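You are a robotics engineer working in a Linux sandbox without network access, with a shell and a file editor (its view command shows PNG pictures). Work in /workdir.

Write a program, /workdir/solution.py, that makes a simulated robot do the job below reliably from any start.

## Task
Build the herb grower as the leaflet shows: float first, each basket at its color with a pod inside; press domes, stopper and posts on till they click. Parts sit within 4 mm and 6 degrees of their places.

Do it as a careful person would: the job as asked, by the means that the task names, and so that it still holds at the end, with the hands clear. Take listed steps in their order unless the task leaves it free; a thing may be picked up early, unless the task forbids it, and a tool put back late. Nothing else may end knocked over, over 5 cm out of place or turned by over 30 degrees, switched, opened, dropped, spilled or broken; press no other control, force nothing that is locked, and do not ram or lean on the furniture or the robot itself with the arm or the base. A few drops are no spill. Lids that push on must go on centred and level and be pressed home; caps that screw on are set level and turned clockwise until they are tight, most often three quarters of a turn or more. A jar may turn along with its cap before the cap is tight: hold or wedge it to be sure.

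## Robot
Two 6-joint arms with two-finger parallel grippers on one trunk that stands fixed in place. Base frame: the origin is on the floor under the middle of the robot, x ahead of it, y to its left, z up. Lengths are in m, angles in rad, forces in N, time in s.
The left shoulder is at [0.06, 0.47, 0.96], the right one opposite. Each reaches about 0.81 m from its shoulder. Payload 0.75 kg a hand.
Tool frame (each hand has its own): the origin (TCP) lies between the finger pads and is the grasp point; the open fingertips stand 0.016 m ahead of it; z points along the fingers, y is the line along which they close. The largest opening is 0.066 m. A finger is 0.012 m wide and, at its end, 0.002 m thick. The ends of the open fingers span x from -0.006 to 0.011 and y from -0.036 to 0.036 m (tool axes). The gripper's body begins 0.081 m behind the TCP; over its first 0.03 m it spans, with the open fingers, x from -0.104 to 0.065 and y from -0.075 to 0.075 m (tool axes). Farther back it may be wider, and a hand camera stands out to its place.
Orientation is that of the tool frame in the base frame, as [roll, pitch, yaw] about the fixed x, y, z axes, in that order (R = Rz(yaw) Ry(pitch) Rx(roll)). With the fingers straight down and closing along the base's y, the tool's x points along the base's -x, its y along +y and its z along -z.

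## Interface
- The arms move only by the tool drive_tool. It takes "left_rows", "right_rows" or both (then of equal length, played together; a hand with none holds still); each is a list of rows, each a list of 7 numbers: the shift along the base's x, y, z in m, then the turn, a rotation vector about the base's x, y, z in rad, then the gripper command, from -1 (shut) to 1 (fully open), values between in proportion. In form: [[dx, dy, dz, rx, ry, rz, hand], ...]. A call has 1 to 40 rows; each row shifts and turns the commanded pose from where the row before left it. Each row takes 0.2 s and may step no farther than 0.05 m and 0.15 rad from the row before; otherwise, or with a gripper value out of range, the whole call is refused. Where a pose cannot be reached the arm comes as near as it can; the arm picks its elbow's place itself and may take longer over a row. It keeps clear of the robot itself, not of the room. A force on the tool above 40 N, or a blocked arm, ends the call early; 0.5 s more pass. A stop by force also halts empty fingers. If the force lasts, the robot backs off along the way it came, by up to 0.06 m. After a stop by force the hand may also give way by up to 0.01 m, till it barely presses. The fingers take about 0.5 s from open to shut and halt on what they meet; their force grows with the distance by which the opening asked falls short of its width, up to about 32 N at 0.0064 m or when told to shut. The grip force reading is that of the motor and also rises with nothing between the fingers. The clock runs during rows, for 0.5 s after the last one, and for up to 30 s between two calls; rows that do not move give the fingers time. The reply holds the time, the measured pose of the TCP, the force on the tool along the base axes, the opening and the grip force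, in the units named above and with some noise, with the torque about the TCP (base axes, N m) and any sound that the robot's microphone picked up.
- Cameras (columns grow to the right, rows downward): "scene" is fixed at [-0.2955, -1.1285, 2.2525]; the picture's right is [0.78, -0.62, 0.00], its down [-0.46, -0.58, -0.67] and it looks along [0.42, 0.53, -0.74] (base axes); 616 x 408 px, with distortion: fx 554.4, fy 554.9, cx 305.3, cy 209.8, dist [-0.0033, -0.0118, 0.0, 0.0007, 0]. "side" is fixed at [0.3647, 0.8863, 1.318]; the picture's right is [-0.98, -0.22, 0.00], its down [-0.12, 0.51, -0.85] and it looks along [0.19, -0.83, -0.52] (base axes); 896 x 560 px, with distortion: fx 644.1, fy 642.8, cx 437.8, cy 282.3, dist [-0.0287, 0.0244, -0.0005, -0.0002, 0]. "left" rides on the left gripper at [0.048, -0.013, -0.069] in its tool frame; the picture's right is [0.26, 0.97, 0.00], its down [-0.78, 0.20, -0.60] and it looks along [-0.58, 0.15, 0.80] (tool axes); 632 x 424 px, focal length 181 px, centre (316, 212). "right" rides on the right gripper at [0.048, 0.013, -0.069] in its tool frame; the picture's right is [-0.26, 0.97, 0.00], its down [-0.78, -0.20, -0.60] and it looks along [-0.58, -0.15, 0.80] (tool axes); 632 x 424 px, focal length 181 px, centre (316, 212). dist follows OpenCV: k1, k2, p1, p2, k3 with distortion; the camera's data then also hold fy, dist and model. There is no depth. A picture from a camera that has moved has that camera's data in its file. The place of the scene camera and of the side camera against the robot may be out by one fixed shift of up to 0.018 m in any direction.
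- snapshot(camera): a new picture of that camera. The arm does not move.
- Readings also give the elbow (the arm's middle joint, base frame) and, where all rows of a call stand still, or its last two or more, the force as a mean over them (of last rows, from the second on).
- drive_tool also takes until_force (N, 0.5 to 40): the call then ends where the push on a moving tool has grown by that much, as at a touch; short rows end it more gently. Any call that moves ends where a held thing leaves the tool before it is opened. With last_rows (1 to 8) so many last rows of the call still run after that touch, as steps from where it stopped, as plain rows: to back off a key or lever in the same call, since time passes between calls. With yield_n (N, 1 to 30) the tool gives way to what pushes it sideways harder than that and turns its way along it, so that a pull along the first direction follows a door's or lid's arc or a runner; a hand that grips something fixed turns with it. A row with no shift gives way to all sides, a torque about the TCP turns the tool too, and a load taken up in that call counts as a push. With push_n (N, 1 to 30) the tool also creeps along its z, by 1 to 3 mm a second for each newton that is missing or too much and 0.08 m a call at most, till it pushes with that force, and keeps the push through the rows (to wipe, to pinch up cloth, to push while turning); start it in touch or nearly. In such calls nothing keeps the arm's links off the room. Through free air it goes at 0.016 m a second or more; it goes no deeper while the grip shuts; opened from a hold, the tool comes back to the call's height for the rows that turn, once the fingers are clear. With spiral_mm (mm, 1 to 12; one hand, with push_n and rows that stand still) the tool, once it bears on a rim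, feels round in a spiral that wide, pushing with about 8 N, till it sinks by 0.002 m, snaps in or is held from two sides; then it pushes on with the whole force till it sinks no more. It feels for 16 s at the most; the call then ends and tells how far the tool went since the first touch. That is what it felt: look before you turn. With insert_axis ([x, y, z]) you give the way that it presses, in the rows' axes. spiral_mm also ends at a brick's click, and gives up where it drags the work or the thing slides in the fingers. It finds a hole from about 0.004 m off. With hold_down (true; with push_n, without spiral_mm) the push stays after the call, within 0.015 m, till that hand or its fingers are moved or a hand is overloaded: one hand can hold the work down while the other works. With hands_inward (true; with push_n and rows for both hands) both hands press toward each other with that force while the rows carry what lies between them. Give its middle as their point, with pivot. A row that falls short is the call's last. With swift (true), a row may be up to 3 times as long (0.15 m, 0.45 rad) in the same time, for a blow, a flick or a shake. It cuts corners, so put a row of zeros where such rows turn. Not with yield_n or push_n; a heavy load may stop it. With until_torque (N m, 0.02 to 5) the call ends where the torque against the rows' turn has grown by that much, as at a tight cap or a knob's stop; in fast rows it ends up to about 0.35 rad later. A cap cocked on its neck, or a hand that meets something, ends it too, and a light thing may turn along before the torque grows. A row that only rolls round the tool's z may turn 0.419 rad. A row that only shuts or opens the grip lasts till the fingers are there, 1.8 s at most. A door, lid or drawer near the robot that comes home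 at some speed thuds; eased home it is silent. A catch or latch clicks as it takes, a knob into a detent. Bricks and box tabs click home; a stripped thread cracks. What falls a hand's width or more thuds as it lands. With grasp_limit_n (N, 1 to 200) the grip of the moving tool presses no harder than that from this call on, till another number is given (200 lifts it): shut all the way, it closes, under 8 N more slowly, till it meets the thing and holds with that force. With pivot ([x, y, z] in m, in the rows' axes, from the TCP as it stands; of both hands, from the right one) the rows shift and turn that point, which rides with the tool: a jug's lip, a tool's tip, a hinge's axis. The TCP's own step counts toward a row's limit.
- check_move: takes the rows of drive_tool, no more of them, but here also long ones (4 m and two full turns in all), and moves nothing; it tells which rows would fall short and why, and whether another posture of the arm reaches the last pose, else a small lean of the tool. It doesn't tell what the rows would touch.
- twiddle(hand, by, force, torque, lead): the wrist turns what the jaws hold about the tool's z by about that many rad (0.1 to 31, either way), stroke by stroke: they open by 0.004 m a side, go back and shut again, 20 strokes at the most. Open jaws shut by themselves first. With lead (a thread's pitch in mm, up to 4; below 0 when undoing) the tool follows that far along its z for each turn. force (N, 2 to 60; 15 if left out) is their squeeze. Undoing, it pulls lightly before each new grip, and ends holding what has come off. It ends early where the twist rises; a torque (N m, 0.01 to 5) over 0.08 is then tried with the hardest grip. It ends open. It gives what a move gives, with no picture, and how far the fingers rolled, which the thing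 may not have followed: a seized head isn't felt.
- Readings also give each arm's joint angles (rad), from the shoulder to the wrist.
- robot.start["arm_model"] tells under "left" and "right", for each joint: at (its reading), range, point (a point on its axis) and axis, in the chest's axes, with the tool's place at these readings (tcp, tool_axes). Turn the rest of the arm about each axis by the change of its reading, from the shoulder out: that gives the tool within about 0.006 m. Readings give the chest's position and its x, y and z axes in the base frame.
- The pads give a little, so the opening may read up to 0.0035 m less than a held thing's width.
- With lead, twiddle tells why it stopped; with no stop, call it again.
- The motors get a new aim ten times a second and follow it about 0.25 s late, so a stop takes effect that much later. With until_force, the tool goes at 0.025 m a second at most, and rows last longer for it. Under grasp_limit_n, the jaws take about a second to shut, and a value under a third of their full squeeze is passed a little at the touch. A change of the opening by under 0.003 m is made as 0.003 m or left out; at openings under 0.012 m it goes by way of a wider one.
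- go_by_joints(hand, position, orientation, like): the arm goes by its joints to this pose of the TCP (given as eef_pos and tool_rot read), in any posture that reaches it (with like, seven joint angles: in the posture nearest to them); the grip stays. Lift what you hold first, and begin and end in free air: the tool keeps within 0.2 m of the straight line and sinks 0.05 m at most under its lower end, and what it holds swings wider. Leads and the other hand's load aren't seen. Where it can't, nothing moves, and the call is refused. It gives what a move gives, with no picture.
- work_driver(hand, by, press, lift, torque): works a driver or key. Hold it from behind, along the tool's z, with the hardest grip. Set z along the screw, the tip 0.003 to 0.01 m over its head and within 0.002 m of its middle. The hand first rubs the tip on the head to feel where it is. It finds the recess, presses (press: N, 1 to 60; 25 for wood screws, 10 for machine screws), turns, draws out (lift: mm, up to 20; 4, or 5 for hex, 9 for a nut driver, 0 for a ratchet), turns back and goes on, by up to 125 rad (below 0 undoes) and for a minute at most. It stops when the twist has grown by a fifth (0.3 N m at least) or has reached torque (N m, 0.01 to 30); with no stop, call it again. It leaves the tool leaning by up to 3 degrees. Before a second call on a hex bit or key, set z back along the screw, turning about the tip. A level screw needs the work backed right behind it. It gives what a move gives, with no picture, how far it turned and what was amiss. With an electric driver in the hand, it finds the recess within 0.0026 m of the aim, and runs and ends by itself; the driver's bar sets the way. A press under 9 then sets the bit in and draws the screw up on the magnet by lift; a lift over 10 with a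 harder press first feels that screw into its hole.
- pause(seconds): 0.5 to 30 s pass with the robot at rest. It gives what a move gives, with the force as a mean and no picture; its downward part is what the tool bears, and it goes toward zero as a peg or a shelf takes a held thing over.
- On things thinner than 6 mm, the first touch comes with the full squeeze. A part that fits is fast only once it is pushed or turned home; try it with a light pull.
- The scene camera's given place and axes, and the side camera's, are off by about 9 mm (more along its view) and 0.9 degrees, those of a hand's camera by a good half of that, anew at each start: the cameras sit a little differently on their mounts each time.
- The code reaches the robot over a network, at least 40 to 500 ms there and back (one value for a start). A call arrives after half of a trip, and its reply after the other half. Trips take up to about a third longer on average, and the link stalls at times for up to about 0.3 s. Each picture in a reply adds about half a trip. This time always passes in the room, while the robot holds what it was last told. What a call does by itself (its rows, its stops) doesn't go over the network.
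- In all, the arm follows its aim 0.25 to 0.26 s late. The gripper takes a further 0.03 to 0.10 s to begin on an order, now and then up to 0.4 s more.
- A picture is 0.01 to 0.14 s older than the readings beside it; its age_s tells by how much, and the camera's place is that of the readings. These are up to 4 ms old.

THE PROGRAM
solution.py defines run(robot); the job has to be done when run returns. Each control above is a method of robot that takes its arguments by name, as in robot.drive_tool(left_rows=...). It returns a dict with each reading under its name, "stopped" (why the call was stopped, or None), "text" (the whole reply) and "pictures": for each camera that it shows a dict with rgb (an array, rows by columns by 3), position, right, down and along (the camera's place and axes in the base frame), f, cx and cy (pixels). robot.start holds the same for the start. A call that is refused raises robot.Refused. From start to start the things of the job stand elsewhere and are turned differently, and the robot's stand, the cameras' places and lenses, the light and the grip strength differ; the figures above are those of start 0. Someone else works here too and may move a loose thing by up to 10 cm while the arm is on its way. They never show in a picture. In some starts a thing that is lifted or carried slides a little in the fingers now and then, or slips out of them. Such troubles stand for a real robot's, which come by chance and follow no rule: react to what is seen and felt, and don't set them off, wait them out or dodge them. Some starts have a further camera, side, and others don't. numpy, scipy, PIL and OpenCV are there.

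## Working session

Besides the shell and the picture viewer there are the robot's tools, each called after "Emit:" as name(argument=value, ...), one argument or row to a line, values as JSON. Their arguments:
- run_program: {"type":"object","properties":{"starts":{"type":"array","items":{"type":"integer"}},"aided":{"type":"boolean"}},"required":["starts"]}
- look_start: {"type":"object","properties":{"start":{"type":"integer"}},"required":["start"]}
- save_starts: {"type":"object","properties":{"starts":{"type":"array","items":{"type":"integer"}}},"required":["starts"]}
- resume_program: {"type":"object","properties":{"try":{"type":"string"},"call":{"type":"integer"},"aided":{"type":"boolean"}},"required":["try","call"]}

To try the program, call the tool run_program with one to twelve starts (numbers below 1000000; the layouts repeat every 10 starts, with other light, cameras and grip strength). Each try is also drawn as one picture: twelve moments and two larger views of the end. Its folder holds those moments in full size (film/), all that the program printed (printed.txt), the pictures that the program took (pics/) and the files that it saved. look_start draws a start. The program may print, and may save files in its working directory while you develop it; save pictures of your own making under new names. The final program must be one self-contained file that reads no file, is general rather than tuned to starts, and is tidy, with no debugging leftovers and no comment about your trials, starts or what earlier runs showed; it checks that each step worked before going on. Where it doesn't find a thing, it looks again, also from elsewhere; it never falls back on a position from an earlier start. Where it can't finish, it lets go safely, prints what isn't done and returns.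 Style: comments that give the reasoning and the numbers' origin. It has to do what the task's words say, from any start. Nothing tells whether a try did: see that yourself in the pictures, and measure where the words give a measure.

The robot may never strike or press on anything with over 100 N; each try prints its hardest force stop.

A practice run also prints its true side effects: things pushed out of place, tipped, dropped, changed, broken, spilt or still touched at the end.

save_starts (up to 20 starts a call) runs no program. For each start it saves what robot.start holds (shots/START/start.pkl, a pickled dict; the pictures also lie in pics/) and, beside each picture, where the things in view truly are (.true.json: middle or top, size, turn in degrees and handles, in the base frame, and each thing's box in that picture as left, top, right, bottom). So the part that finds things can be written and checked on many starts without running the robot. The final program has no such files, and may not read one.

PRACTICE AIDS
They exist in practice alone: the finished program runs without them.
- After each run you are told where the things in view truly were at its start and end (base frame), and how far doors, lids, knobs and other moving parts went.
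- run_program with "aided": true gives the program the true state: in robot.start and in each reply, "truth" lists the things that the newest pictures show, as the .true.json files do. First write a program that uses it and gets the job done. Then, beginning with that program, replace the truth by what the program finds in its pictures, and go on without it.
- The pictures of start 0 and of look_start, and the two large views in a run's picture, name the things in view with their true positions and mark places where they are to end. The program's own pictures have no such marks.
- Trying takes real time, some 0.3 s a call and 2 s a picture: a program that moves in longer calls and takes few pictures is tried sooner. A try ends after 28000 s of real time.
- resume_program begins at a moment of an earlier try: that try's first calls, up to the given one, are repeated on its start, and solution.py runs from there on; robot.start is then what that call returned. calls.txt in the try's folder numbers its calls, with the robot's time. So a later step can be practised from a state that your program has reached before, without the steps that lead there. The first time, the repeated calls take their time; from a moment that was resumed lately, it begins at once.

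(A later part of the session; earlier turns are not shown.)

```bash
cd /workdir; cat src/c_parts.py src/c_view.py src/d_calib.py src/e_fit.py
```

```text
# The kit and its two trays, as measured in close pictures. Weights are in N. Most feet have a
# 2 mm chamfer, so the lowest edge that shows lies that much above the support.
EAR_X, EAR_TOP, RIM, FLOOR, PLATE = 141, 40, 66, 6, 8
FLANGE, COLLAR, POST_PIN, POST_SHOULDER, PLUG = 43, 46, 18, 158, 8.5
STEM_HOLE, FILL_HOLE = (103, 22), (103, -22)
BASKET_HOLES = [(x, 8) for x in (-100, -48, 4, 56)]
LABELS = [(x, -34) for x, _ in BASKET_HOLES]
RACK_HOLES = [(x, -92) for x in (-114, -38, 38, 114)]
SOCKETS = [(-50, -105), (50, -105)]
TROUGH = Shape(Slab(2, RIM, rounded(260, 110, 11), rounded(249, 99, 6)),
               Turned(ring(35.5, 30, FLOOR, 40), *STEM_HOLE),
               *[Turned(ring(26, 10, 2, EAR_TOP), x) for x in (-EAR_X, EAR_X)],
               hidden=[Slab(0, FLOOR, rounded(256, 106, 9))],
               grasps=[pinch([x, y, RIM - 10], heading + flip, tilt, 10, 5.5, 24)
                       for x, y, heading in [(x, y, 0) for x in range(-100, 101, 25) for y in (-52.2, 52.2)]
                       + [(x, y, 90) for x in (-127.2, 127.2) for y in (-27, 27)]
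                       for flip in (0, 180) for tilt in range(-40, 41, 10)])
# The deck is wider than the hand, so a finger goes into each of two neighbouring holes.
DECK = Shape(Slab(2, PLATE, rounded(260, 110, 11), circle(10.5, *STEM_HOLE), circle(23, *FILL_HOLE),
                  *[circle(34, *hole) for hole in BASKET_HOLES]),
             marks=[lines_at(rounded(45.5, 25.5, 0.1, *label), PLATE) for label in LABELS], weight=1.2, rests=[(0, 20)],
             grasps=[pinch([x + 26, y, 4], heading, tilt, 11, 18.5, 19, ((x + 26) / 80) ** 2)
                     for x, y in BASKET_HOLES[:3] for heading in (-90, 90) for tilt in range(-40, 41, 10)])
LAMP = Shape(Slab(2, 14, rounded(310, 40, 11), circle(9.6, -EAR_X), circle(9.6, EAR_X)), weight=1.2, rests=[(0, 20)],
             grasps=[pinch([x, 0, 7], heading, tilt, 10, 40, 16, (x / 60) ** 2)
                     for x in range(-60, 61, 20) for heading in (0, 180) for tilt in range(-40, 41, 10)])
BASKET = Shape(Turned([(0, 0), (11.1, 0.7), (15.6, FLANGE), (21.4, FLANGE), (21.4, COLLAR), (17.4, COLLAR), (17.4, 58),
                       (14.2, 58), (13.3, FLANGE), (9, 3), (0, 3)]), rests=[(0, 8), (76, 2), (180, 2)],
               grasps=round_grasps(COLLAR + 1.5, 34.8, (FLANGE + 1.5, 42.8), (12, 26)), squeeze=12)
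POD = Shape(Turned([(0, 0), (6.5, 0), (8.4, 2), (12.4, 46.5), (0, 47)]), marks=[lines_at(circle(6), 47.5)],
            rests=[(0, 6), (85, 4), (180, 4)], grasps=round_grasps(35, 24.5, (38, 24.5), (14, 20)), squeeze=6)
DOME = Shape(Turned([(0, 0), (20.1, 0)] + [(20.2 * np.cos(a), 13 + 20.2 * np.sin(a)) for a in np.arange(0, 90, 10) * DEG]
                    + [(0, 33.2)]), marks=[lines_at(circle(35.2), 0)], clear=True, rests=[(0, 6), (180, 4)],
             grasps=round_grasps(3, 40.2), pushes=pushes_on(32), squeeze=12)
FLOAT = Shape(Turned([(0, 0), (11.5, 0), (13.5, 2), (13.5, 20.5), (3.7, 22.5), (3.7, 84), (0, 84)]), rests=[(0, 6), (90, 2)],
              grasps=round_grasps(66, 7.4, (45, 7.4), (11, 27)), squeeze=15)
STOPPER = Shape(Turned([(0, 0), (9.8, 0), (11.7, 2), (11.7, PLUG), (14.7, PLUG), (14.7, 21), (0, 22)]),
                rests=[(0, 4), (90, 2), (180, 4)], grasps=round_grasps(PLUG + 2, 29.4, (14, 29.4)), pushes=pushes_on(21.5))
POST = Shape(Turned([(0, 0), (4.8, 0), (4.8, POST_PIN), (7.4, POST_PIN), (7.4, POST_SHOULDER), (4.2, POST_SHOULDER),
                     (4.2, 172.5), (2.5, 174.5), (0, 174.5)]), weight=0.5, rests=[(0, 6), (90, 2)],
             grasps=round_grasps(110, 14.8, (100, 14.8)), pushes=pushes_on(POST_SHOULDER, 8.4))
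LEAFLET = Shape(Slab(-2, 0, rounded(306, 422, 0.1, 153)))       # it stands at 61 degrees
SMALL_TRAY = Shape(Slab(0, 8, rounded(330, 250, 14)),
                   Slab(50, 54, rounded(310, 52, 0.1, 0, -92), *[circle(34, *hole) for hole in RACK_HOLES]),
                   *[Turned(ring(32, 21, 8, 22), x, -22) for x, _ in RACK_HOLES],
                   hidden=[Slab(8, 50, rounded(6, 52, 0.1, x, -92)) for x in (-152, 152)])
LARGE_TRAY = Shape(Slab(0, 8, rounded(330, 250, 14)), *[Turned(ring(23, 11, 8, 25.5), *socket) for socket in SOCKETS],
                   hidden=[Slab(8, 20, rounded(8, 180, 0.1, x, 20)) for x in (-107, 107)])


# ---------------------------------------------------------------- pictures

# A finger's blade and its root, as fitted to their outline in the hand camera's pictures: corners
# in tool x, y beyond the pad, and tool z.
FINGER = [np.array(corners) * MM for corners in (
    [(x, y, 17) for x in (-5.5, 7.5) for y in (-0.7, 3)] + [(-10, -0.7, -41), (23, -0.7, -32), (18, 24.5, -35)],
    [(-20, 4, -42), (-16, 11, -91), (39, 3, -66), (19, -1, -36), (24, 12, -43), (22.5, 34, -40), (36, 12, -68), (-14, 47, -72)])]

# Colours as measured in pictures, against the camera's white: the logarithms of red/green, of
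# blue/green and of the brightness, then how far each varies with the shading.
PAINTS = {"white": (0.0, -0.01, -0.15, 0.035, 0.035, 0.2), "grey": (-0.015, 0.045, -0.72, 0.03, 0.03, 0.3),
          "clear": (-0.09, 0.04, -0.5, 0.03, 0.03, 0.2), "table": (0.155, -0.135, -1.0, 0.045, 0.045, 0.25),
          "peat": (0.28, -0.22, -1.4, 0.05, 0.05, 0.35), "bamboo": (0.14, -0.34, -0.31, 0.05, 0.07, 0.15),
          "cork": (0.27, -0.38, -0.7, 0.06, 0.07, 0.3), "orange": (0.68, -0.65, -1.06, 0.15, 0.15, 0.3),
          "green": (-0.48, -0.62, -1.4, 0.18, 0.25, 0.6), "purple": (0.3, 0.65, -1.25, 0.13, 0.22, 0.6),
          "yellow": (0.22, -0.9, -0.9, 0.11, 0.25, 0.55), "red": (1.0, -0.03, -1.45, 0.33, 0.12, 0.6),
          "blue": (-0.42, 0.45, -1.15, 0.12, 0.12, 0.55), "other": (0.0, 0.0, -1.5, 0.6, 0.6, 1.2)}


def hue_of(rgb):
    shade = np.log(np.asarray(rgb, np.float32) + 8)
    return shade @ np.float32([[1, 0, 1 / 3], [-1, -1, 1 / 3], [0, 1, 1 / 3]])


class View:
    """A hand camera's picture, with the joint readings that it was taken at."""

    def __init__(self, arm, picture, read):
        self.arm, self.read, self.opening = arm, read, arm.opening
        self.rgb = np.ascontiguousarray(picture["rgb"][..., :3])
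        self.f, self.centre = picture["f"], np.array([picture["cx"], picture["cy"]]) - 0.5
        self.labels = self.labelled = None
        self.update()

    def tone(self):
        """On a log scale a step counts the same in light and shade. Colour counts double, as the
        clear domes differ from the tray in little else."""
        shade = np.log(self.rgb.astype(np.float32) + 30)
        return 2 * shade - shade.mean(-1, keepdims=True)

    def update(self):
        self.tool = self.arm.fk(self.read + self.arm.errors[:6])
        self.camera = self.arm.camera_at(self.read, self.arm.errors)
        self.eye = self.camera[:3, 3]
        self.clear = np.zeros(self.rgb.shape[:2], np.uint8)
        self.clear[2:-2, 2:-2] = 1
        for piece, side in itertools.product(FINGER, (1, -1)):
            corners = (piece + [0, self.opening / 2, 0]) * [1, side, 1]
            pixels = np.clip(self.project(carry(self.tool, corners))[0], -2e4, 2e4)
            cv2.fillConvexPoly(self.clear, cv2.convexHull(np.int32(pixels)), 0)

    def shows(self, paints):
        """Whether each pixel's likeliest paint is one of these."""
        if self.labelled is not self.arm.white:
            hue = hue_of(cv2.GaussianBlur(self.rgb, (3, 3), 0)) - self.arm.white
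            costs = [cv2.transform(np.square(hue - np.float32(p[:3])), 0.5 / np.square([p[3:]])) + np.float32(np.log(p[3:]).sum())
                     for p in PAINTS.values()]
            self.labels, self.labelled = np.argmin(costs, 0).astype(np.uint8), self.arm.white
            self.labels[(self.rgb.min(-1) > 215) & (self.rgb.max(-1) > 250)] = list(PAINTS).index("white")
        return np.isin(list(PAINTS), paints)[self.labels]

    def project(self, points):
        """Pixels and depths of points."""
        local = (points - self.eye) @ self.camera[:3, :3]
        depth = np.maximum(local[..., 2], 1e-6)
        return self.centre + self.f * local[..., :2] / depth[..., None], depth

    def rays(self, pixels):
        flat = (np.asarray(pixels, float) - self.centre) / self.f
        return unit(np.concatenate([flat, np.ones_like(flat[..., :1])], -1) @ self.camera[:3, :3].T)

    def at(self, image, pixels):
        """An image's nearest values at pixels; those outside it take the border's."""
        column = np.clip(pixels[..., 0] + 0.5, 0, image.shape[1] - 1).astype(int)
        return image[np.clip(pixels[..., 1] + 0.5, 0, image.shape[0] - 1).astype(int), column]

    def unhidden(self, points, things):
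        """Which points no thing stands in front of."""
        steps = np.r_[np.arange(1, 30, 2), np.arange(30, 340, 4)] * MM
        toward, seen = unit(self.eye - points), np.ones(len(points), bool)
        for thing in things:
            # Most things are nowhere near the sight lines, and of the others only the box needs walking through.
            near = np.flatnonzero(seen & (norm(np.cross(thing.middle - points, toward)) < thing.shape.radius))
            if len(near):
                start, along = carry(inverse(thing.pose), points[near]), toward[near] @ thing.pose[:3, :3] + 1e-12
                ends = np.sort((thing.shape.box[:, None] - start) / along, 0)
                enter, leave = np.maximum(ends[0].max(1), 0), np.minimum(ends[1].min(1), norm(self.eye - points[near]))
                far = enter[:, None] + steps[steps < (leave - enter).max()]
                ray, k = np.nonzero(far < leave[:, None])
                seen[near[ray[thing.shape.distance(start[ray] + far[ray, k, None] * along[ray]) < -0.3 * MM]]] = False
        return seen

    def edges(self, thing, others):
        """The thing's edges that this picture can show: their points, and the normals of the planes
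        through them and the eye."""
        rows = thing.shape.edges(place(inverse(thing.pose), self.eye))
        points = carry(thing.pose, rows[:, :3])
        planes = np.cross(rows[:, 3:] @ thing.pose[:3, :3].T, unit(points - self.eye))
        pixels, depth = self.project(points)
        keep = (self.at(self.clear, pixels) > 0) & (depth > 0.03) & (norm(planes) > 0.2)
        keep[keep] = self.unhidden(points[keep], [other for other in others if other is not thing] + [thing] * (not thing.shape.clear))
        return points[keep], unit(planes[keep])

    def steps_near(self, points, planes, reach):
        """Looks across each edge for a step in the picture, about reach pixels to either side.
        Returns how far off it is (pixels), how sure it is (0 to 1), and pixels per metre there."""
        pixels, depth = self.project(points)
        across = (planes @ self.camera[:3, :3])[:, :2]
        scale, across = self.f / depth / norm(across), unit(across)
        offsets = np.arange(-int(4 * reach + 4), int(4 * reach + 5)) / 2
        line = pixels[:, None] + offsets[:, None] * across[:, None]
        beside = (across[:, ::-1] * [1, -1])[:, None]
        tone = sum(cv2.remap(self.tone, np.float32(line + k * beside), None, cv2.INTER_LINEAR) for k in (-1, 0, 1)) / 3
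        step = norm(tone[:, 3:] - tone[:, :-3]) * (self.at(self.clear, line[:, 3:]) & self.at(self.clear, line[:, :-3]))
        before, here, after, offsets = step[:, :-2], step[:, 1:-1], step[:, 2:], offsets[2:-3] + 0.25
        # Grain makes steps of about 0.03; from 0.1 on a step is surely an edge.
        sure = ((here > before) & (here >= after) & (before > 0) & (after > 0)) * here ** 2 / (here ** 2 + 0.07 ** 2)
        best = (sure * here ** 0.3 * np.exp(-0.5 * (offsets / reach) ** 2)).argmax(1)
        before, here, after, sure = (a[np.arange(len(best)), best] for a in (before, here, after, sure))
        return offsets[best] + 0.25 * (after - before) / np.maximum(2 * here - before - after, 1e-6) * (sure > 0), sure, scale


# ---------------------------------------------------------------- calibration

def features(view):
    """Rays (camera axes) and descriptors of a picture's corners, leaving out the black fingers."""
    grey = cv2.cvtColor(view.rgb, cv2.COLOR_RGB2GRAY)
    fingers = cv2.morphologyEx((grey < 28).astype(np.uint8), cv2.MORPH_OPEN, np.ones((7, 7)))
    sift = cv2.SIFT_create(1500, contrastThreshold=0.015, enable_precise_upscale=True)
    points, looks = sift.detectAndCompute(grey, 1 - cv2.dilate(fingers, np.ones((15, 15))))
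    if len(points) < 20:
        return np.zeros((0, 3)), np.zeros((0, 128))
    flat = (np.array([p.pt for p in points]) - view.centre) / view.f
    return np.c_[flat, np.ones(len(flat))], np.sqrt(looks / looks.sum(1, keepdims=True))


def tracks_of(views):
    """Corners that are seen in several pictures: each sighting's picture, corner number and ray."""
    found = [features(view) for view in views]
    first = np.cumsum([0] + [len(rays) for rays, _ in found])
    links = []
    for i, j in itertools.combinations(range(len(views)), 2):
        (rays_i, looks_i), (rays_j, looks_j) = found[i], found[j]
        if min(len(rays_i), len(rays_j)) == 0 or views[i].camera[:3, 2] @ views[j].camera[:3, 2] < 0.3:
            continue
        alike = looks_i @ looks_j.T
        second, best = np.sqrt(np.maximum(2 - 2 * np.partition(alike, -2, 1)[:, -2:], 0)).T
        match = alike.argmax(1)
        mine = np.flatnonzero((best < 0.75 * second) & (alike.argmax(0)[match] == np.arange(len(match))))
        if len(mine) >= 12:
            _, agree = cv2.findEssentialMat(rays_i[mine, :2], rays_j[match[mine], :2], np.eye(3),
                                            cv2.USAC_MAGSAC, 0.999, 0.8 / views[i].f)
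            if agree is not None and agree.sum() >= 12:
                mine = mine[agree.ravel() > 0]
                links.append(np.c_[first[i] + mine, first[j] + match[mine]])
    if not links:
        raise Trouble("the pictures have nothing in common")
    links = np.vstack(links)
    graph = coo_matrix((np.ones(len(links)), links.T), shape=(first[-1],) * 2)
    corner = connected_components(graph, directed=False)[1]
    picture = np.repeat(np.arange(len(views)), np.diff(first))
    pictures_each = np.bincount(np.unique(np.c_[corner, picture], axis=0)[:, 0])
    keep = ((pictures_each == np.bincount(corner)) & (pictures_each >= 2))[corner]
    return picture[keep], np.unique(corner[keep], return_inverse=True)[1], np.vstack([r for r, _ in found])[keep]


def calibrate(arms, views):
    """Finds each arm's errors from what the pictures have in common
    (a bundle adjustment). Returns the corners' places and their typical misfit in pixels."""
    picture, corner, rays = tracks_of(views)
    count, f = corner.max() + 1, views[0].f
    reads = np.array([view.read for view in views])

    def cameras(x):
        T = np.zeros((len(views), 4, 4))
        for arm, own in zip(arms, x.reshape(-1, 15)):
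            mine = np.array([view.arm is arm for view in views])
            T[mine] = arm.camera_at(reads[mine], arm.errors + arm.doubt @ own)
        return T[picture]

    def summed(values):
        total = np.zeros((count,) + values.shape[1:])
        np.add.at(total, corner, values)
        return total

    def misfit(T, places):
        local = ((places[corner] - T[:, :3, 3])[:, None] @ T[:, :3, :3])[:, 0]
        return f * (local[:, :2] / np.maximum(local[:, 2:], 0.02) - rays[:, :2]), local[:, 2]

    x, weight = np.zeros(15 * len(arms)), np.ones(len(picture))
    for trust in np.geomspace(10, 0.35, 14):        # pixels; beyond it a sighting counts less and less
        T = cameras(x)
        along = unit((T[:, :3, :3] @ rays[..., None])[..., 0])
        across, depth = np.eye(3) - along[:, :, None] * along[:, None, :], np.ones(len(picture))
        for _ in range(2):                          # where the rays meet, near ones counting more
            A = across * ((weight + 1e-6) / np.maximum(depth, 0.05) ** 2)[:, None, None]
            places = np.linalg.solve(summed(A) + 1e-9 * np.eye(3), summed(A @ T[:, :3, 3:]))[..., 0]
            error, depth = misfit(T, places)
        usable = summed(1.0 * ((depth < 0.06) | (depth > 5)))[corner] == 0
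        weight = usable / (1 + (norm(error) / trust) ** 2) ** 2
        w = np.sqrt(weight)[:, None, None] / trust
        by_x = w * np.stack([misfit(cameras(x + d), places)[0] - error for d in 1e-4 * np.eye(len(x))], -1) / 1e-4
        by_place = w * np.stack([misfit(T, places + d)[0] - error for d in 1e-6 * np.eye(3)], -1) / 1e-6
        # The corners' own places are eliminated from the equations (Schur complement).
        J = np.concatenate([by_x, w * error[..., None]], -1)
        mixed = summed(by_place.transpose(0, 2, 1) @ J)
        own = np.linalg.solve(summed(by_place.transpose(0, 2, 1) @ by_place) + 1e-3 * np.eye(3), mixed)
        H = np.einsum("nai,naj->ij", J, J) - np.einsum("nai,naj->ij", mixed, own)
        x = x - np.linalg.solve(H[:-1, :-1] + np.eye(len(x)), H[:-1, -1] + x)
    # A quarter of the formal certainty is kept, since sightings share their errors.
    left = np.linalg.inv(H[:-1, :-1] / 4 + np.eye(len(x)))
    for k, arm in enumerate(arms):
        own = slice(15 * k, 15 * k + 15)
        arm.errors, arm.doubt = arm.errors + arm.doubt @ x[own], arm.doubt @ np.linalg.cholesky(left[own, own])
    for view in views:
        view.update()
    sure = (summed(1.0 * (weight > 0.2)) >= 3) & (summed(1.0 * (weight < 0.02)) == 0)
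    return places[sure], np.median(norm(error[usable]))


# ---------------------------------------------------------------- fitting shapes to pictures

def fit(thing, views, spread, others=(), reaches=(4, 3, 2, 1.5, 1, 1), shake=0.5 * MM):
    """Moves a thing till its edges lie on the pictures' steps, and returns the share of them that do.
    The spread says how far it may be from where it was: a matrix whose columns are such steps.
    Shake is how far each camera may be from its reckoned place."""
    start, size = thing.pose, spread.shape[1]
    x = np.zeros(size)                      # in units of the spread
    for reach in reaches:
        H, g, found, sought = np.eye(size), x.copy(), 0, 5
        for view in views:
            points, planes = view.edges(thing, others)
            if len(points) < 5:
                continue
            # A step of reach beyond the first is a pixel, or 1.5 mm where that is more.
            wide = 1 + (reach - 1) * np.clip(1.5 * MM * view.f / np.median(view.project(points)[1]), 1, 4)
            off, sure, scale = view.steps_near(points, planes, wide)
            # Edge points less than 4 pixels apart share their errors and count as one.
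            crowd = np.minimum(1, scale * 2.5 * MM / 4)
            weight = crowd * sure / (1 + (off / (0.6 * wide)) ** 2) / (0.5 ** 2 + (0.3 * MM * scale) ** 2)
            # Blur and round corners make a thing look up to a pixel larger or smaller all round, just as
            # if it were nearer or farther. That and the shake are each picture's own unknowns.
            swell = planes @ unit(points.mean(0) - view.eye)
            swell *= (0.7 + 0.2 * MM * scale) / max(swell.std(), 1e-3)
            J = np.c_[scale[:, None] * np.c_[planes, np.cross(points - start[:3, 3], planes)] @ spread, off]
            own = np.c_[scale[:, None] * planes * shake, swell]
            mixed = own.T @ (weight[:, None] * J)
            A = J.T @ (weight[:, None] * J) - mixed.T @ np.linalg.solve(own.T @ (weight[:, None] * own) + np.eye(4), mixed)
            H, g = H + A[:-1, :-1], g - A[:-1, -1]
            found, sought = found + (crowd * sure * (np.abs(off) < 0.8 + 0.4 * MM * scale)).sum(), sought + crowd.sum()
        x -= np.linalg.solve(H, g)
        thing.pose = nudged(start, spread @ x)
    return found / sought
```

```bash
cd /workdir; cat src/e_find.py src/f_room.py
```

```text
# ---------------------------------------------------------------- finding things

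CELL = 3 * MM


def white_of(views):
    """What a camera makes of white: the brightest 3 % of its pixels show the trough, lamp or leaflet.
    The cast is taken from those that are not overexposed."""
    def brightest(colours):
        return hue_of(np.median(colours[colours.min(1) >= np.percentile(colours.min(1), 97)], 0))

    colours = np.vstack([view.rgb[view.clear > 0][::7] for view in views])
    return np.append(brightest(colours[colours.max(1) < 245])[:2], brightest(colours)[2])


def votes(views, paints, points):
    """For each point, the share of the pictures that show one of the paints there; near ones count more."""
    agree, total = 0, 0.3
    for view in views:
        pixels, depth = view.project(points)
        weight = view.at(view.clear, pixels) * (depth > 0.03) * 0.3 / np.maximum(norm(points - view.eye), 0.2)
        agree, total = agree + weight * view.at(view.shows(paints), pixels), total + weight
    return agree / total


def grid(low, high, z, cell=CELL):
    x, y = np.meshgrid(np.arange(low[0], high[0], cell), np.arange(low[1], high[1], cell), indexing="ij")
    return np.stack([x, y, 0 * x + z], -1)


def stencil(thing, z):
    """A level cut through a thing: above 0 within its outline, below 0 in a band around it."""
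    half = CELL * np.ceil(thing.shape.radius / CELL + 5)
    solid = thing.distance(grid((-half, -half), (half + CELL / 2,) * 2, z)) < 1 * MM
    inside = np.zeros(solid.shape, np.uint8)
    cv2.drawContours(inside, cv2.findContours(np.uint8(solid), cv2.RETR_EXTERNAL, cv2.CHAIN_APPROX_NONE)[0], -1, 1, -1)
    away = cv2.distanceTransform(1 - inside, cv2.DIST_L2, 5)
    band = (away > 1) & (away < 5.5)
    return np.float32(inside / max(inside.sum(), 1) - band / max(band.sum(), 1))


def guesses(thing, views, table, low, high, places):
    """Poses at which the thing's outline holds much of its paint and little lies around it."""
    shape, ways, scores = thing.shape, [], []
    for lean, support in shape.rests:
        model = thing.at(shape.resting((table + support) * UP, lean))
        if shape.round:
            heights = table + support + np.ptp(carry(model.pose, shape.skin)[:, 2]) * np.array([0.3, 0.6, 0.88])
        else:
            heights = table + support + np.array([1 * MM, shape.solids[0].top - 1 * MM])
        layers = [(np.float32(votes(views, thing.paints, grid(low, high, z))), stencil(model, z)) for z in heights]
        yaws = np.arange(0.0, 360, 4 if not shape.round else 15 if np.sin(lean) > 0.1 else 360)
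        ways.append(np.array([shape.resting(support * UP, lean, yaw * DEG) for yaw in yaws]))
        scores.append(np.array([np.mean([matched(share, cut, yaw) for share, cut in layers], 0) for yaw in yaws]))
    spots, found = grid(low, high, table), []
    best = np.max([own.max(0) for own in scores], 0)
    for _ in range(places):
        if best.max() < 0.05:
            break
        apart = 0.7 * min(shape.radius, 0.045) if shape.round else 0.07
        near = norm(spots - spots[np.unravel_index(best.argmax(), best.shape)]) < apart
        best[near] = 0
        # Paint tells poorly which end is which, so each way of resting there gets its chance.
        for own_ways, own in zip(ways, scores):
            here = own[:, near]
            way, spot = np.unravel_index(np.argsort(-here, axis=None)[:60 * len(here)], here.shape)
            poses = shifted(own_ways[way], spots[near][spot])
            merit = here[way, spot] - (overhang(thing, poses, views) if shape.round else 0)
            for _ in range(4 if shape.round else 2):
                if np.isfinite(merit.max()):
                    found.append(poses[merit.argmax()])
                    axis = 2 if shape.round else 0
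                    merit[poses[:, :3, axis] @ found[-1][:3, axis] > np.cos(25 * DEG if shape.round else 1.5)] = -np.inf
    return found


def matched(share, cut, yaw):
    turned = cv2.warpAffine(cut, cv2.getRotationMatrix2D((len(cut) // 2,) * 2, yaw, 1), cut.shape)
    return cv2.filter2D(share, -1, turned, borderType=cv2.BORDER_CONSTANT)


def overhang(thing, poses, views):
    """How far the thing would stick out of its paint at each pose, in mm on average. Only the table's
    paint is surely behind it; any other may be something in front, and counts half."""
    points = carry(poses, thing.shape.skin[::len(thing.shape.skin) // 50 + 1])
    near, total = showing(thing.at(poses[0]), views)[:8], 0
    for view in near:
        pixels, depth = view.project(points)
        away = cv2.distanceTransform(np.uint8(~view.shows(thing.paints)), cv2.DIST_L2, 3)
        off = np.minimum(view.at(away, pixels) * depth / view.f / MM, 5) * view.at(view.clear, pixels)
        total += (off * (0.5 + 0.5 * view.at(view.shows(["table"]), pixels))).mean(1) / len(near)
    return total


def spread(thing, shift, height, lean, yaw):
    """How far a thing may be off (mm and degrees), turning about its middle."""
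    S = np.diag([shift * MM, shift * MM, height * MM, lean * DEG, lean * DEG, yaw * DEG])
    S[:3, 3:] = np.cross(S[3:, 3:].T, thing.pose[:3, 3] - thing.middle).T
    return S


def likeness(thing, views, others):
    """How well the thing's outline and the patch of its paint overlap in the pictures, 0 to 1."""
    if not thing.paints:
        return 0.3              # bare metal mirrors its surroundings; its edges alone have to tell
    radius = thing.shape.radius
    across, depths = np.linspace(-1.15, 1.15, 15) * radius, np.arange(-radius, radius, 3 * MM)
    both, either = 0, 5
    for view in views:
        sight = unit(thing.middle - view.eye)
        u = unit(np.cross(sight, view.camera[:3, 1] + view.camera[:3, 0]))
        points = (thing.middle + across[:, None, None] * u + across[:, None] * np.cross(sight, u)).reshape(-1, 3)
        pixels, depth = view.project(points)
        seen = (view.at(view.clear, pixels) > 0) & (depth > 0.03)
        if seen.any():
            walk = points[seen, None] + depths[:, None] * unit(points[seen] - view.eye)[:, None]
            solid = thing.distance(walk, 0) < 0
            covered, painted = solid.any(1), view.at(view.shows(thing.paints), pixels[seen])
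            first = np.where(covered[:, None], walk[np.arange(len(walk)), solid.argmax(1)], points[seen])
            counts = view.unhidden(first, others)
            both, either = both + (covered & painted)[counts].sum(), either + (covered | painted)[counts].sum()
    return both / either


def showing(thing, views):
    """The pictures that show some of the thing, the nearest first."""
    points = carry(thing.pose, thing.shape.skin)
    views = [view for view in views if view.at(view.clear, view.project(points)[0]).mean() > (0.3 if thing.shape.round else 0.12)]
    return sorted(views, key=lambda view: norm(view.eye - thing.middle))


def ranked(thing, poses, views, others):
    """The thing fitted from each of the poses, as (score, edges, paint, thing), the best first."""
    trials = []
    for T in poses:
        trial = thing.at(T)
        lying = trial.shape.round and 0.5 < lean_of(T) < 2.6
        loose = spread(trial, 5, 4, 4, 10) if lying else spread(trial, 6, 6, 3 if trial.shape.round else 0.5, 3)
        near = showing(trial, views)[:12]
        reaches = (4, 3, 2, 1.5, 1) if trial.shape.round else (6, 5, 4, 4, 3, 2, 1.5, 1)
        edges, paint = fit(trial, near, loose, others, reaches), likeness(trial, near, others)
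        skin = carry(trial.pose, trial.shape.skin) + 4 * MM * UP          # clear of what it stands on
        if not any((other.distance(skin) < -2 * MM).mean() > 0.15
                   or other.shape is trial.shape and norm(other.middle - trial.middle) < 14 * MM for other in others):
            trials.append((edges * (paint + 0.2), edges, paint, trial))
    return sorted(trials, key=lambda trial: -trial[0])


def leaflet_guesses(views, table):
    """Poses of the leaning card at which it is white just inside its foot and sides, and not just outside."""
    x, y, yaw = (a.ravel() for a in np.meshgrid(np.arange(0.6, 1, 0.012), np.arange(-0.3, 0.45, 0.024), np.arange(-42, 43, 6) * DEG))
    poses = pose(np.c_[x, y, 0 * x + table], turn(2, yaw) @ turn(1, -61 * DEG))
    rim = [[(inward, y, 0) for y in np.linspace(-180, 180, 9)]
           + [(x, side * (211 - inward), 0) for x in (40, 110, 180) for side in (1, -1)] for inward in (12, -12)]
    inside, outside = (votes(views, ["white"], carry(poses, np.array(points) * MM)).mean(1) for points in rim)
    return poses[np.argsort(outside - inside)[:3]]


# ---------------------------------------------------------------- moving among things

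TABLE = 0.74                # the worktop's nominal height; it is measured again after the survey
HEADINGS = np.arange(-180, 180, 15) * DEG


def hand_spheres(opening, side):
    """The hand as spheres in the tool frame (rows of x, y, z and radius), from its outline in pictures."""
    rows = []
    for z in (15, 12, 8, 3, -3, -10, -19, -30, -44, -61):
        radius = np.interp(z, (-72, -40, 16), (12, 9.5, 1))
        back, front = np.interp(z, (-40, 16), (-27, -4.5)), np.interp(z, (-40, 16), (28, 6.5))
        rows += [(x, y * (opening / MM / 2 + radius), z, radius)
                 for x in np.linspace(back + radius, front - radius, 3) for y in (1, -1)]
    rows += [(x, y * (opening / MM / 2 + 24), z, 13) for x in (-4, 12) for y in (1, -1) for z in (-49, -66)]
    rows += [(x, y, -85, 14) for x in (-10, 13) for y in range(-63, 64, 21)]            # the fingers' rail
    rows += [(52, -13 * side, -80, 18), (35, -13 * side, -100, 20)]                     # camera
    rows += [(x, y, -115, 24) for x in (-102, -80, -50) for y in (-8, 8)]               # bracket
    rows += [(-15, 0, z, 32) for z in (-120, -150, -180, -205)]                         # motor and wrist
    return np.array(rows) * MM


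class Room:
    """What stands on the table, and the ways round it."""

    def __init__(self):
        self.table = TABLE
        self.things = []
        self.work = []          # the trough and what is mounted on it

    def move_work(self, before, after):
        for thing in self.work:
            thing.pose = after @ inverse(before) @ thing.pose

    def distance(self, points, without=(), table=True):
        """Distances from points to the nearest thing, good up to 5 cm."""
        flat = points.reshape(-1, 3)
        distance = flat[:, 2] - self.table if table else np.ones(len(flat))
        for thing in self.things:
            if thing not in without:
                near = norm(flat - thing.middle) < thing.shape.radius + 0.05
                if near.any():
                    distance[near] = np.minimum(distance[near], thing.distance(flat[near], 0.05))
        return distance.reshape(points.shape[:-1])

    def clearance(self, arm, q, opening, without=(), loaded=False, table=True):
        """The least distance of the arm, and if loaded of what it holds, from all else."""
        T, joints, _ = arm.links(q)
        spheres = hand_spheres(opening, arm.side)
        if loaded and arm.held:
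            spheres = np.vstack([spheres, np.c_[carry(arm.hold, arm.held.shape.skin), 0 * arm.held.shape.skin[:, 0]]])
        share = np.linspace(0, 1, 6)[:, None]
        forearm = joints[..., 2:3, :] * share + joints[..., 3:4, :] * (1 - share)
        points = np.concatenate([carry(T, spheres[:, :3]), forearm], -2)
        return (self.distance(points, [*without, arm.held], table) - np.r_[spheres[:, 3], [0.035] * 6]).min(-1)

    def way(self, arm, goal, opening):
        """Paths from where the arm is to joint angles: the shortest that keeps 15 mm from everything.
        Where it must, the hand rises, and draws in toward the shoulder to be able to."""
        def raised(q, height, inward):
            T = arm.fk(q)
            home = unit((arm.shoulder - T[:3, 3]) * [1, 1, 0])
            options = arm.ik(shifted(T, max(0, height - T[2, 3]) * UP + home * (inward + np.arange(0, 0.2, 0.01))[:, None]))
            return options[np.argmax(arm.slack(options) > 0)]

        ends = self.clearance(arm, np.array([arm.q, goal]), opening, loaded=True)
        best, best_score = None, -np.inf
        for inward, height in itertools.product((0, 0.06, 0.14), self.table + np.arange(0, 0.38, 0.04)):
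            up, down = raised(arm.q, height, inward), raised(goal, height, inward)
            paths = [arm.line(arm.fk(up)), arm.swing(down, up), arm.line(arm.fk(goal), arm.fk(down))]
            q = np.vstack(paths)
            if arm.slack(q).min() < min(0, arm.slack(arm.q)) - 0.03 or np.abs(np.diff(q, axis=0)).max() > 0.2:
                continue
            # Near its ends a way need not be freer than they are.
            tcp = arm.fk(q)[:, :3, 3]
            wanted = np.minimum(15 * MM, (ends - 1.5 * MM + 0.2 * norm(tcp[:, None] - tcp[[0, -1]])).min(1))
            spare = min(0, (self.clearance(arm, q, opening, loaded=True) - wanted).min())
            score = 100 * spare - norm(np.diff(tcp, axis=0)).sum()
            if score > best_score:
                best, best_score, best_spare = [path for path in paths if len(path) > 1] or paths[-1:], score, spare
            if spare == 0:
                break
        if best is None or best_spare < -6 * MM:
            raise Trouble(f"there is no free way for the {arm.name} arm")
        return best

    def travel(self, arm, target):
        paths = self.way(arm, arm.ik(target), arm.opening)
        stop = arm.follow(*paths, pace=0.03 if arm.held else 0.045)
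        if stop:
            raise Trouble(f"the {arm.name} arm was stopped on its way ({stop})")

    def lookouts(self, arm, point, distance):
        """Tool poses that show a point in the clear top of the picture from about a distance."""
        heading, tilt, far = (a.ravel() for a in np.meshgrid(HEADINGS, np.arange(-15, 50, 15) * DEG, distance * np.array([1, 1.3])))
        R = tool_axes(heading, tilt)
        sight = R @ arm.stated_mount[:3, :3] @ unit(np.array([0, -0.62, 1]))
        T = pose(point - far[:, None] * sight - R @ arm.stated_mount[:3, 3], R)
        keep = arm.slack(arm.ik(T)) > 0.03
        keep[keep] = self.clearance(arm, arm.ik(T[keep]), arm.opening, loaded=True) > 0.025
        return T[keep], sight[keep], far[keep]

    def look_at(self, arm, point, distance=0.2, earlier=()):
        """A picture of a point, from a side that the earlier pictures did not show."""
        T, sight, far = self.lookouts(arm, point, distance)
        if not len(T):
            raise Trouble(f"the {arm.name} hand cannot look there")
        score = -0.12 * np.abs(arm.ik(T) - arm.q).max(-1) - 3 * far - 0.3 * norm(sight[:, :2])
        if earlier:
            score += np.min([norm(sight - unit(point - view.eye)) + 0.15 * norm(T[:, :3, 0] - view.tool[:3, 0])
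                             for view in earlier], axis=0)
        self.travel(arm, T[score.argmax()])
        return arm.look()
```

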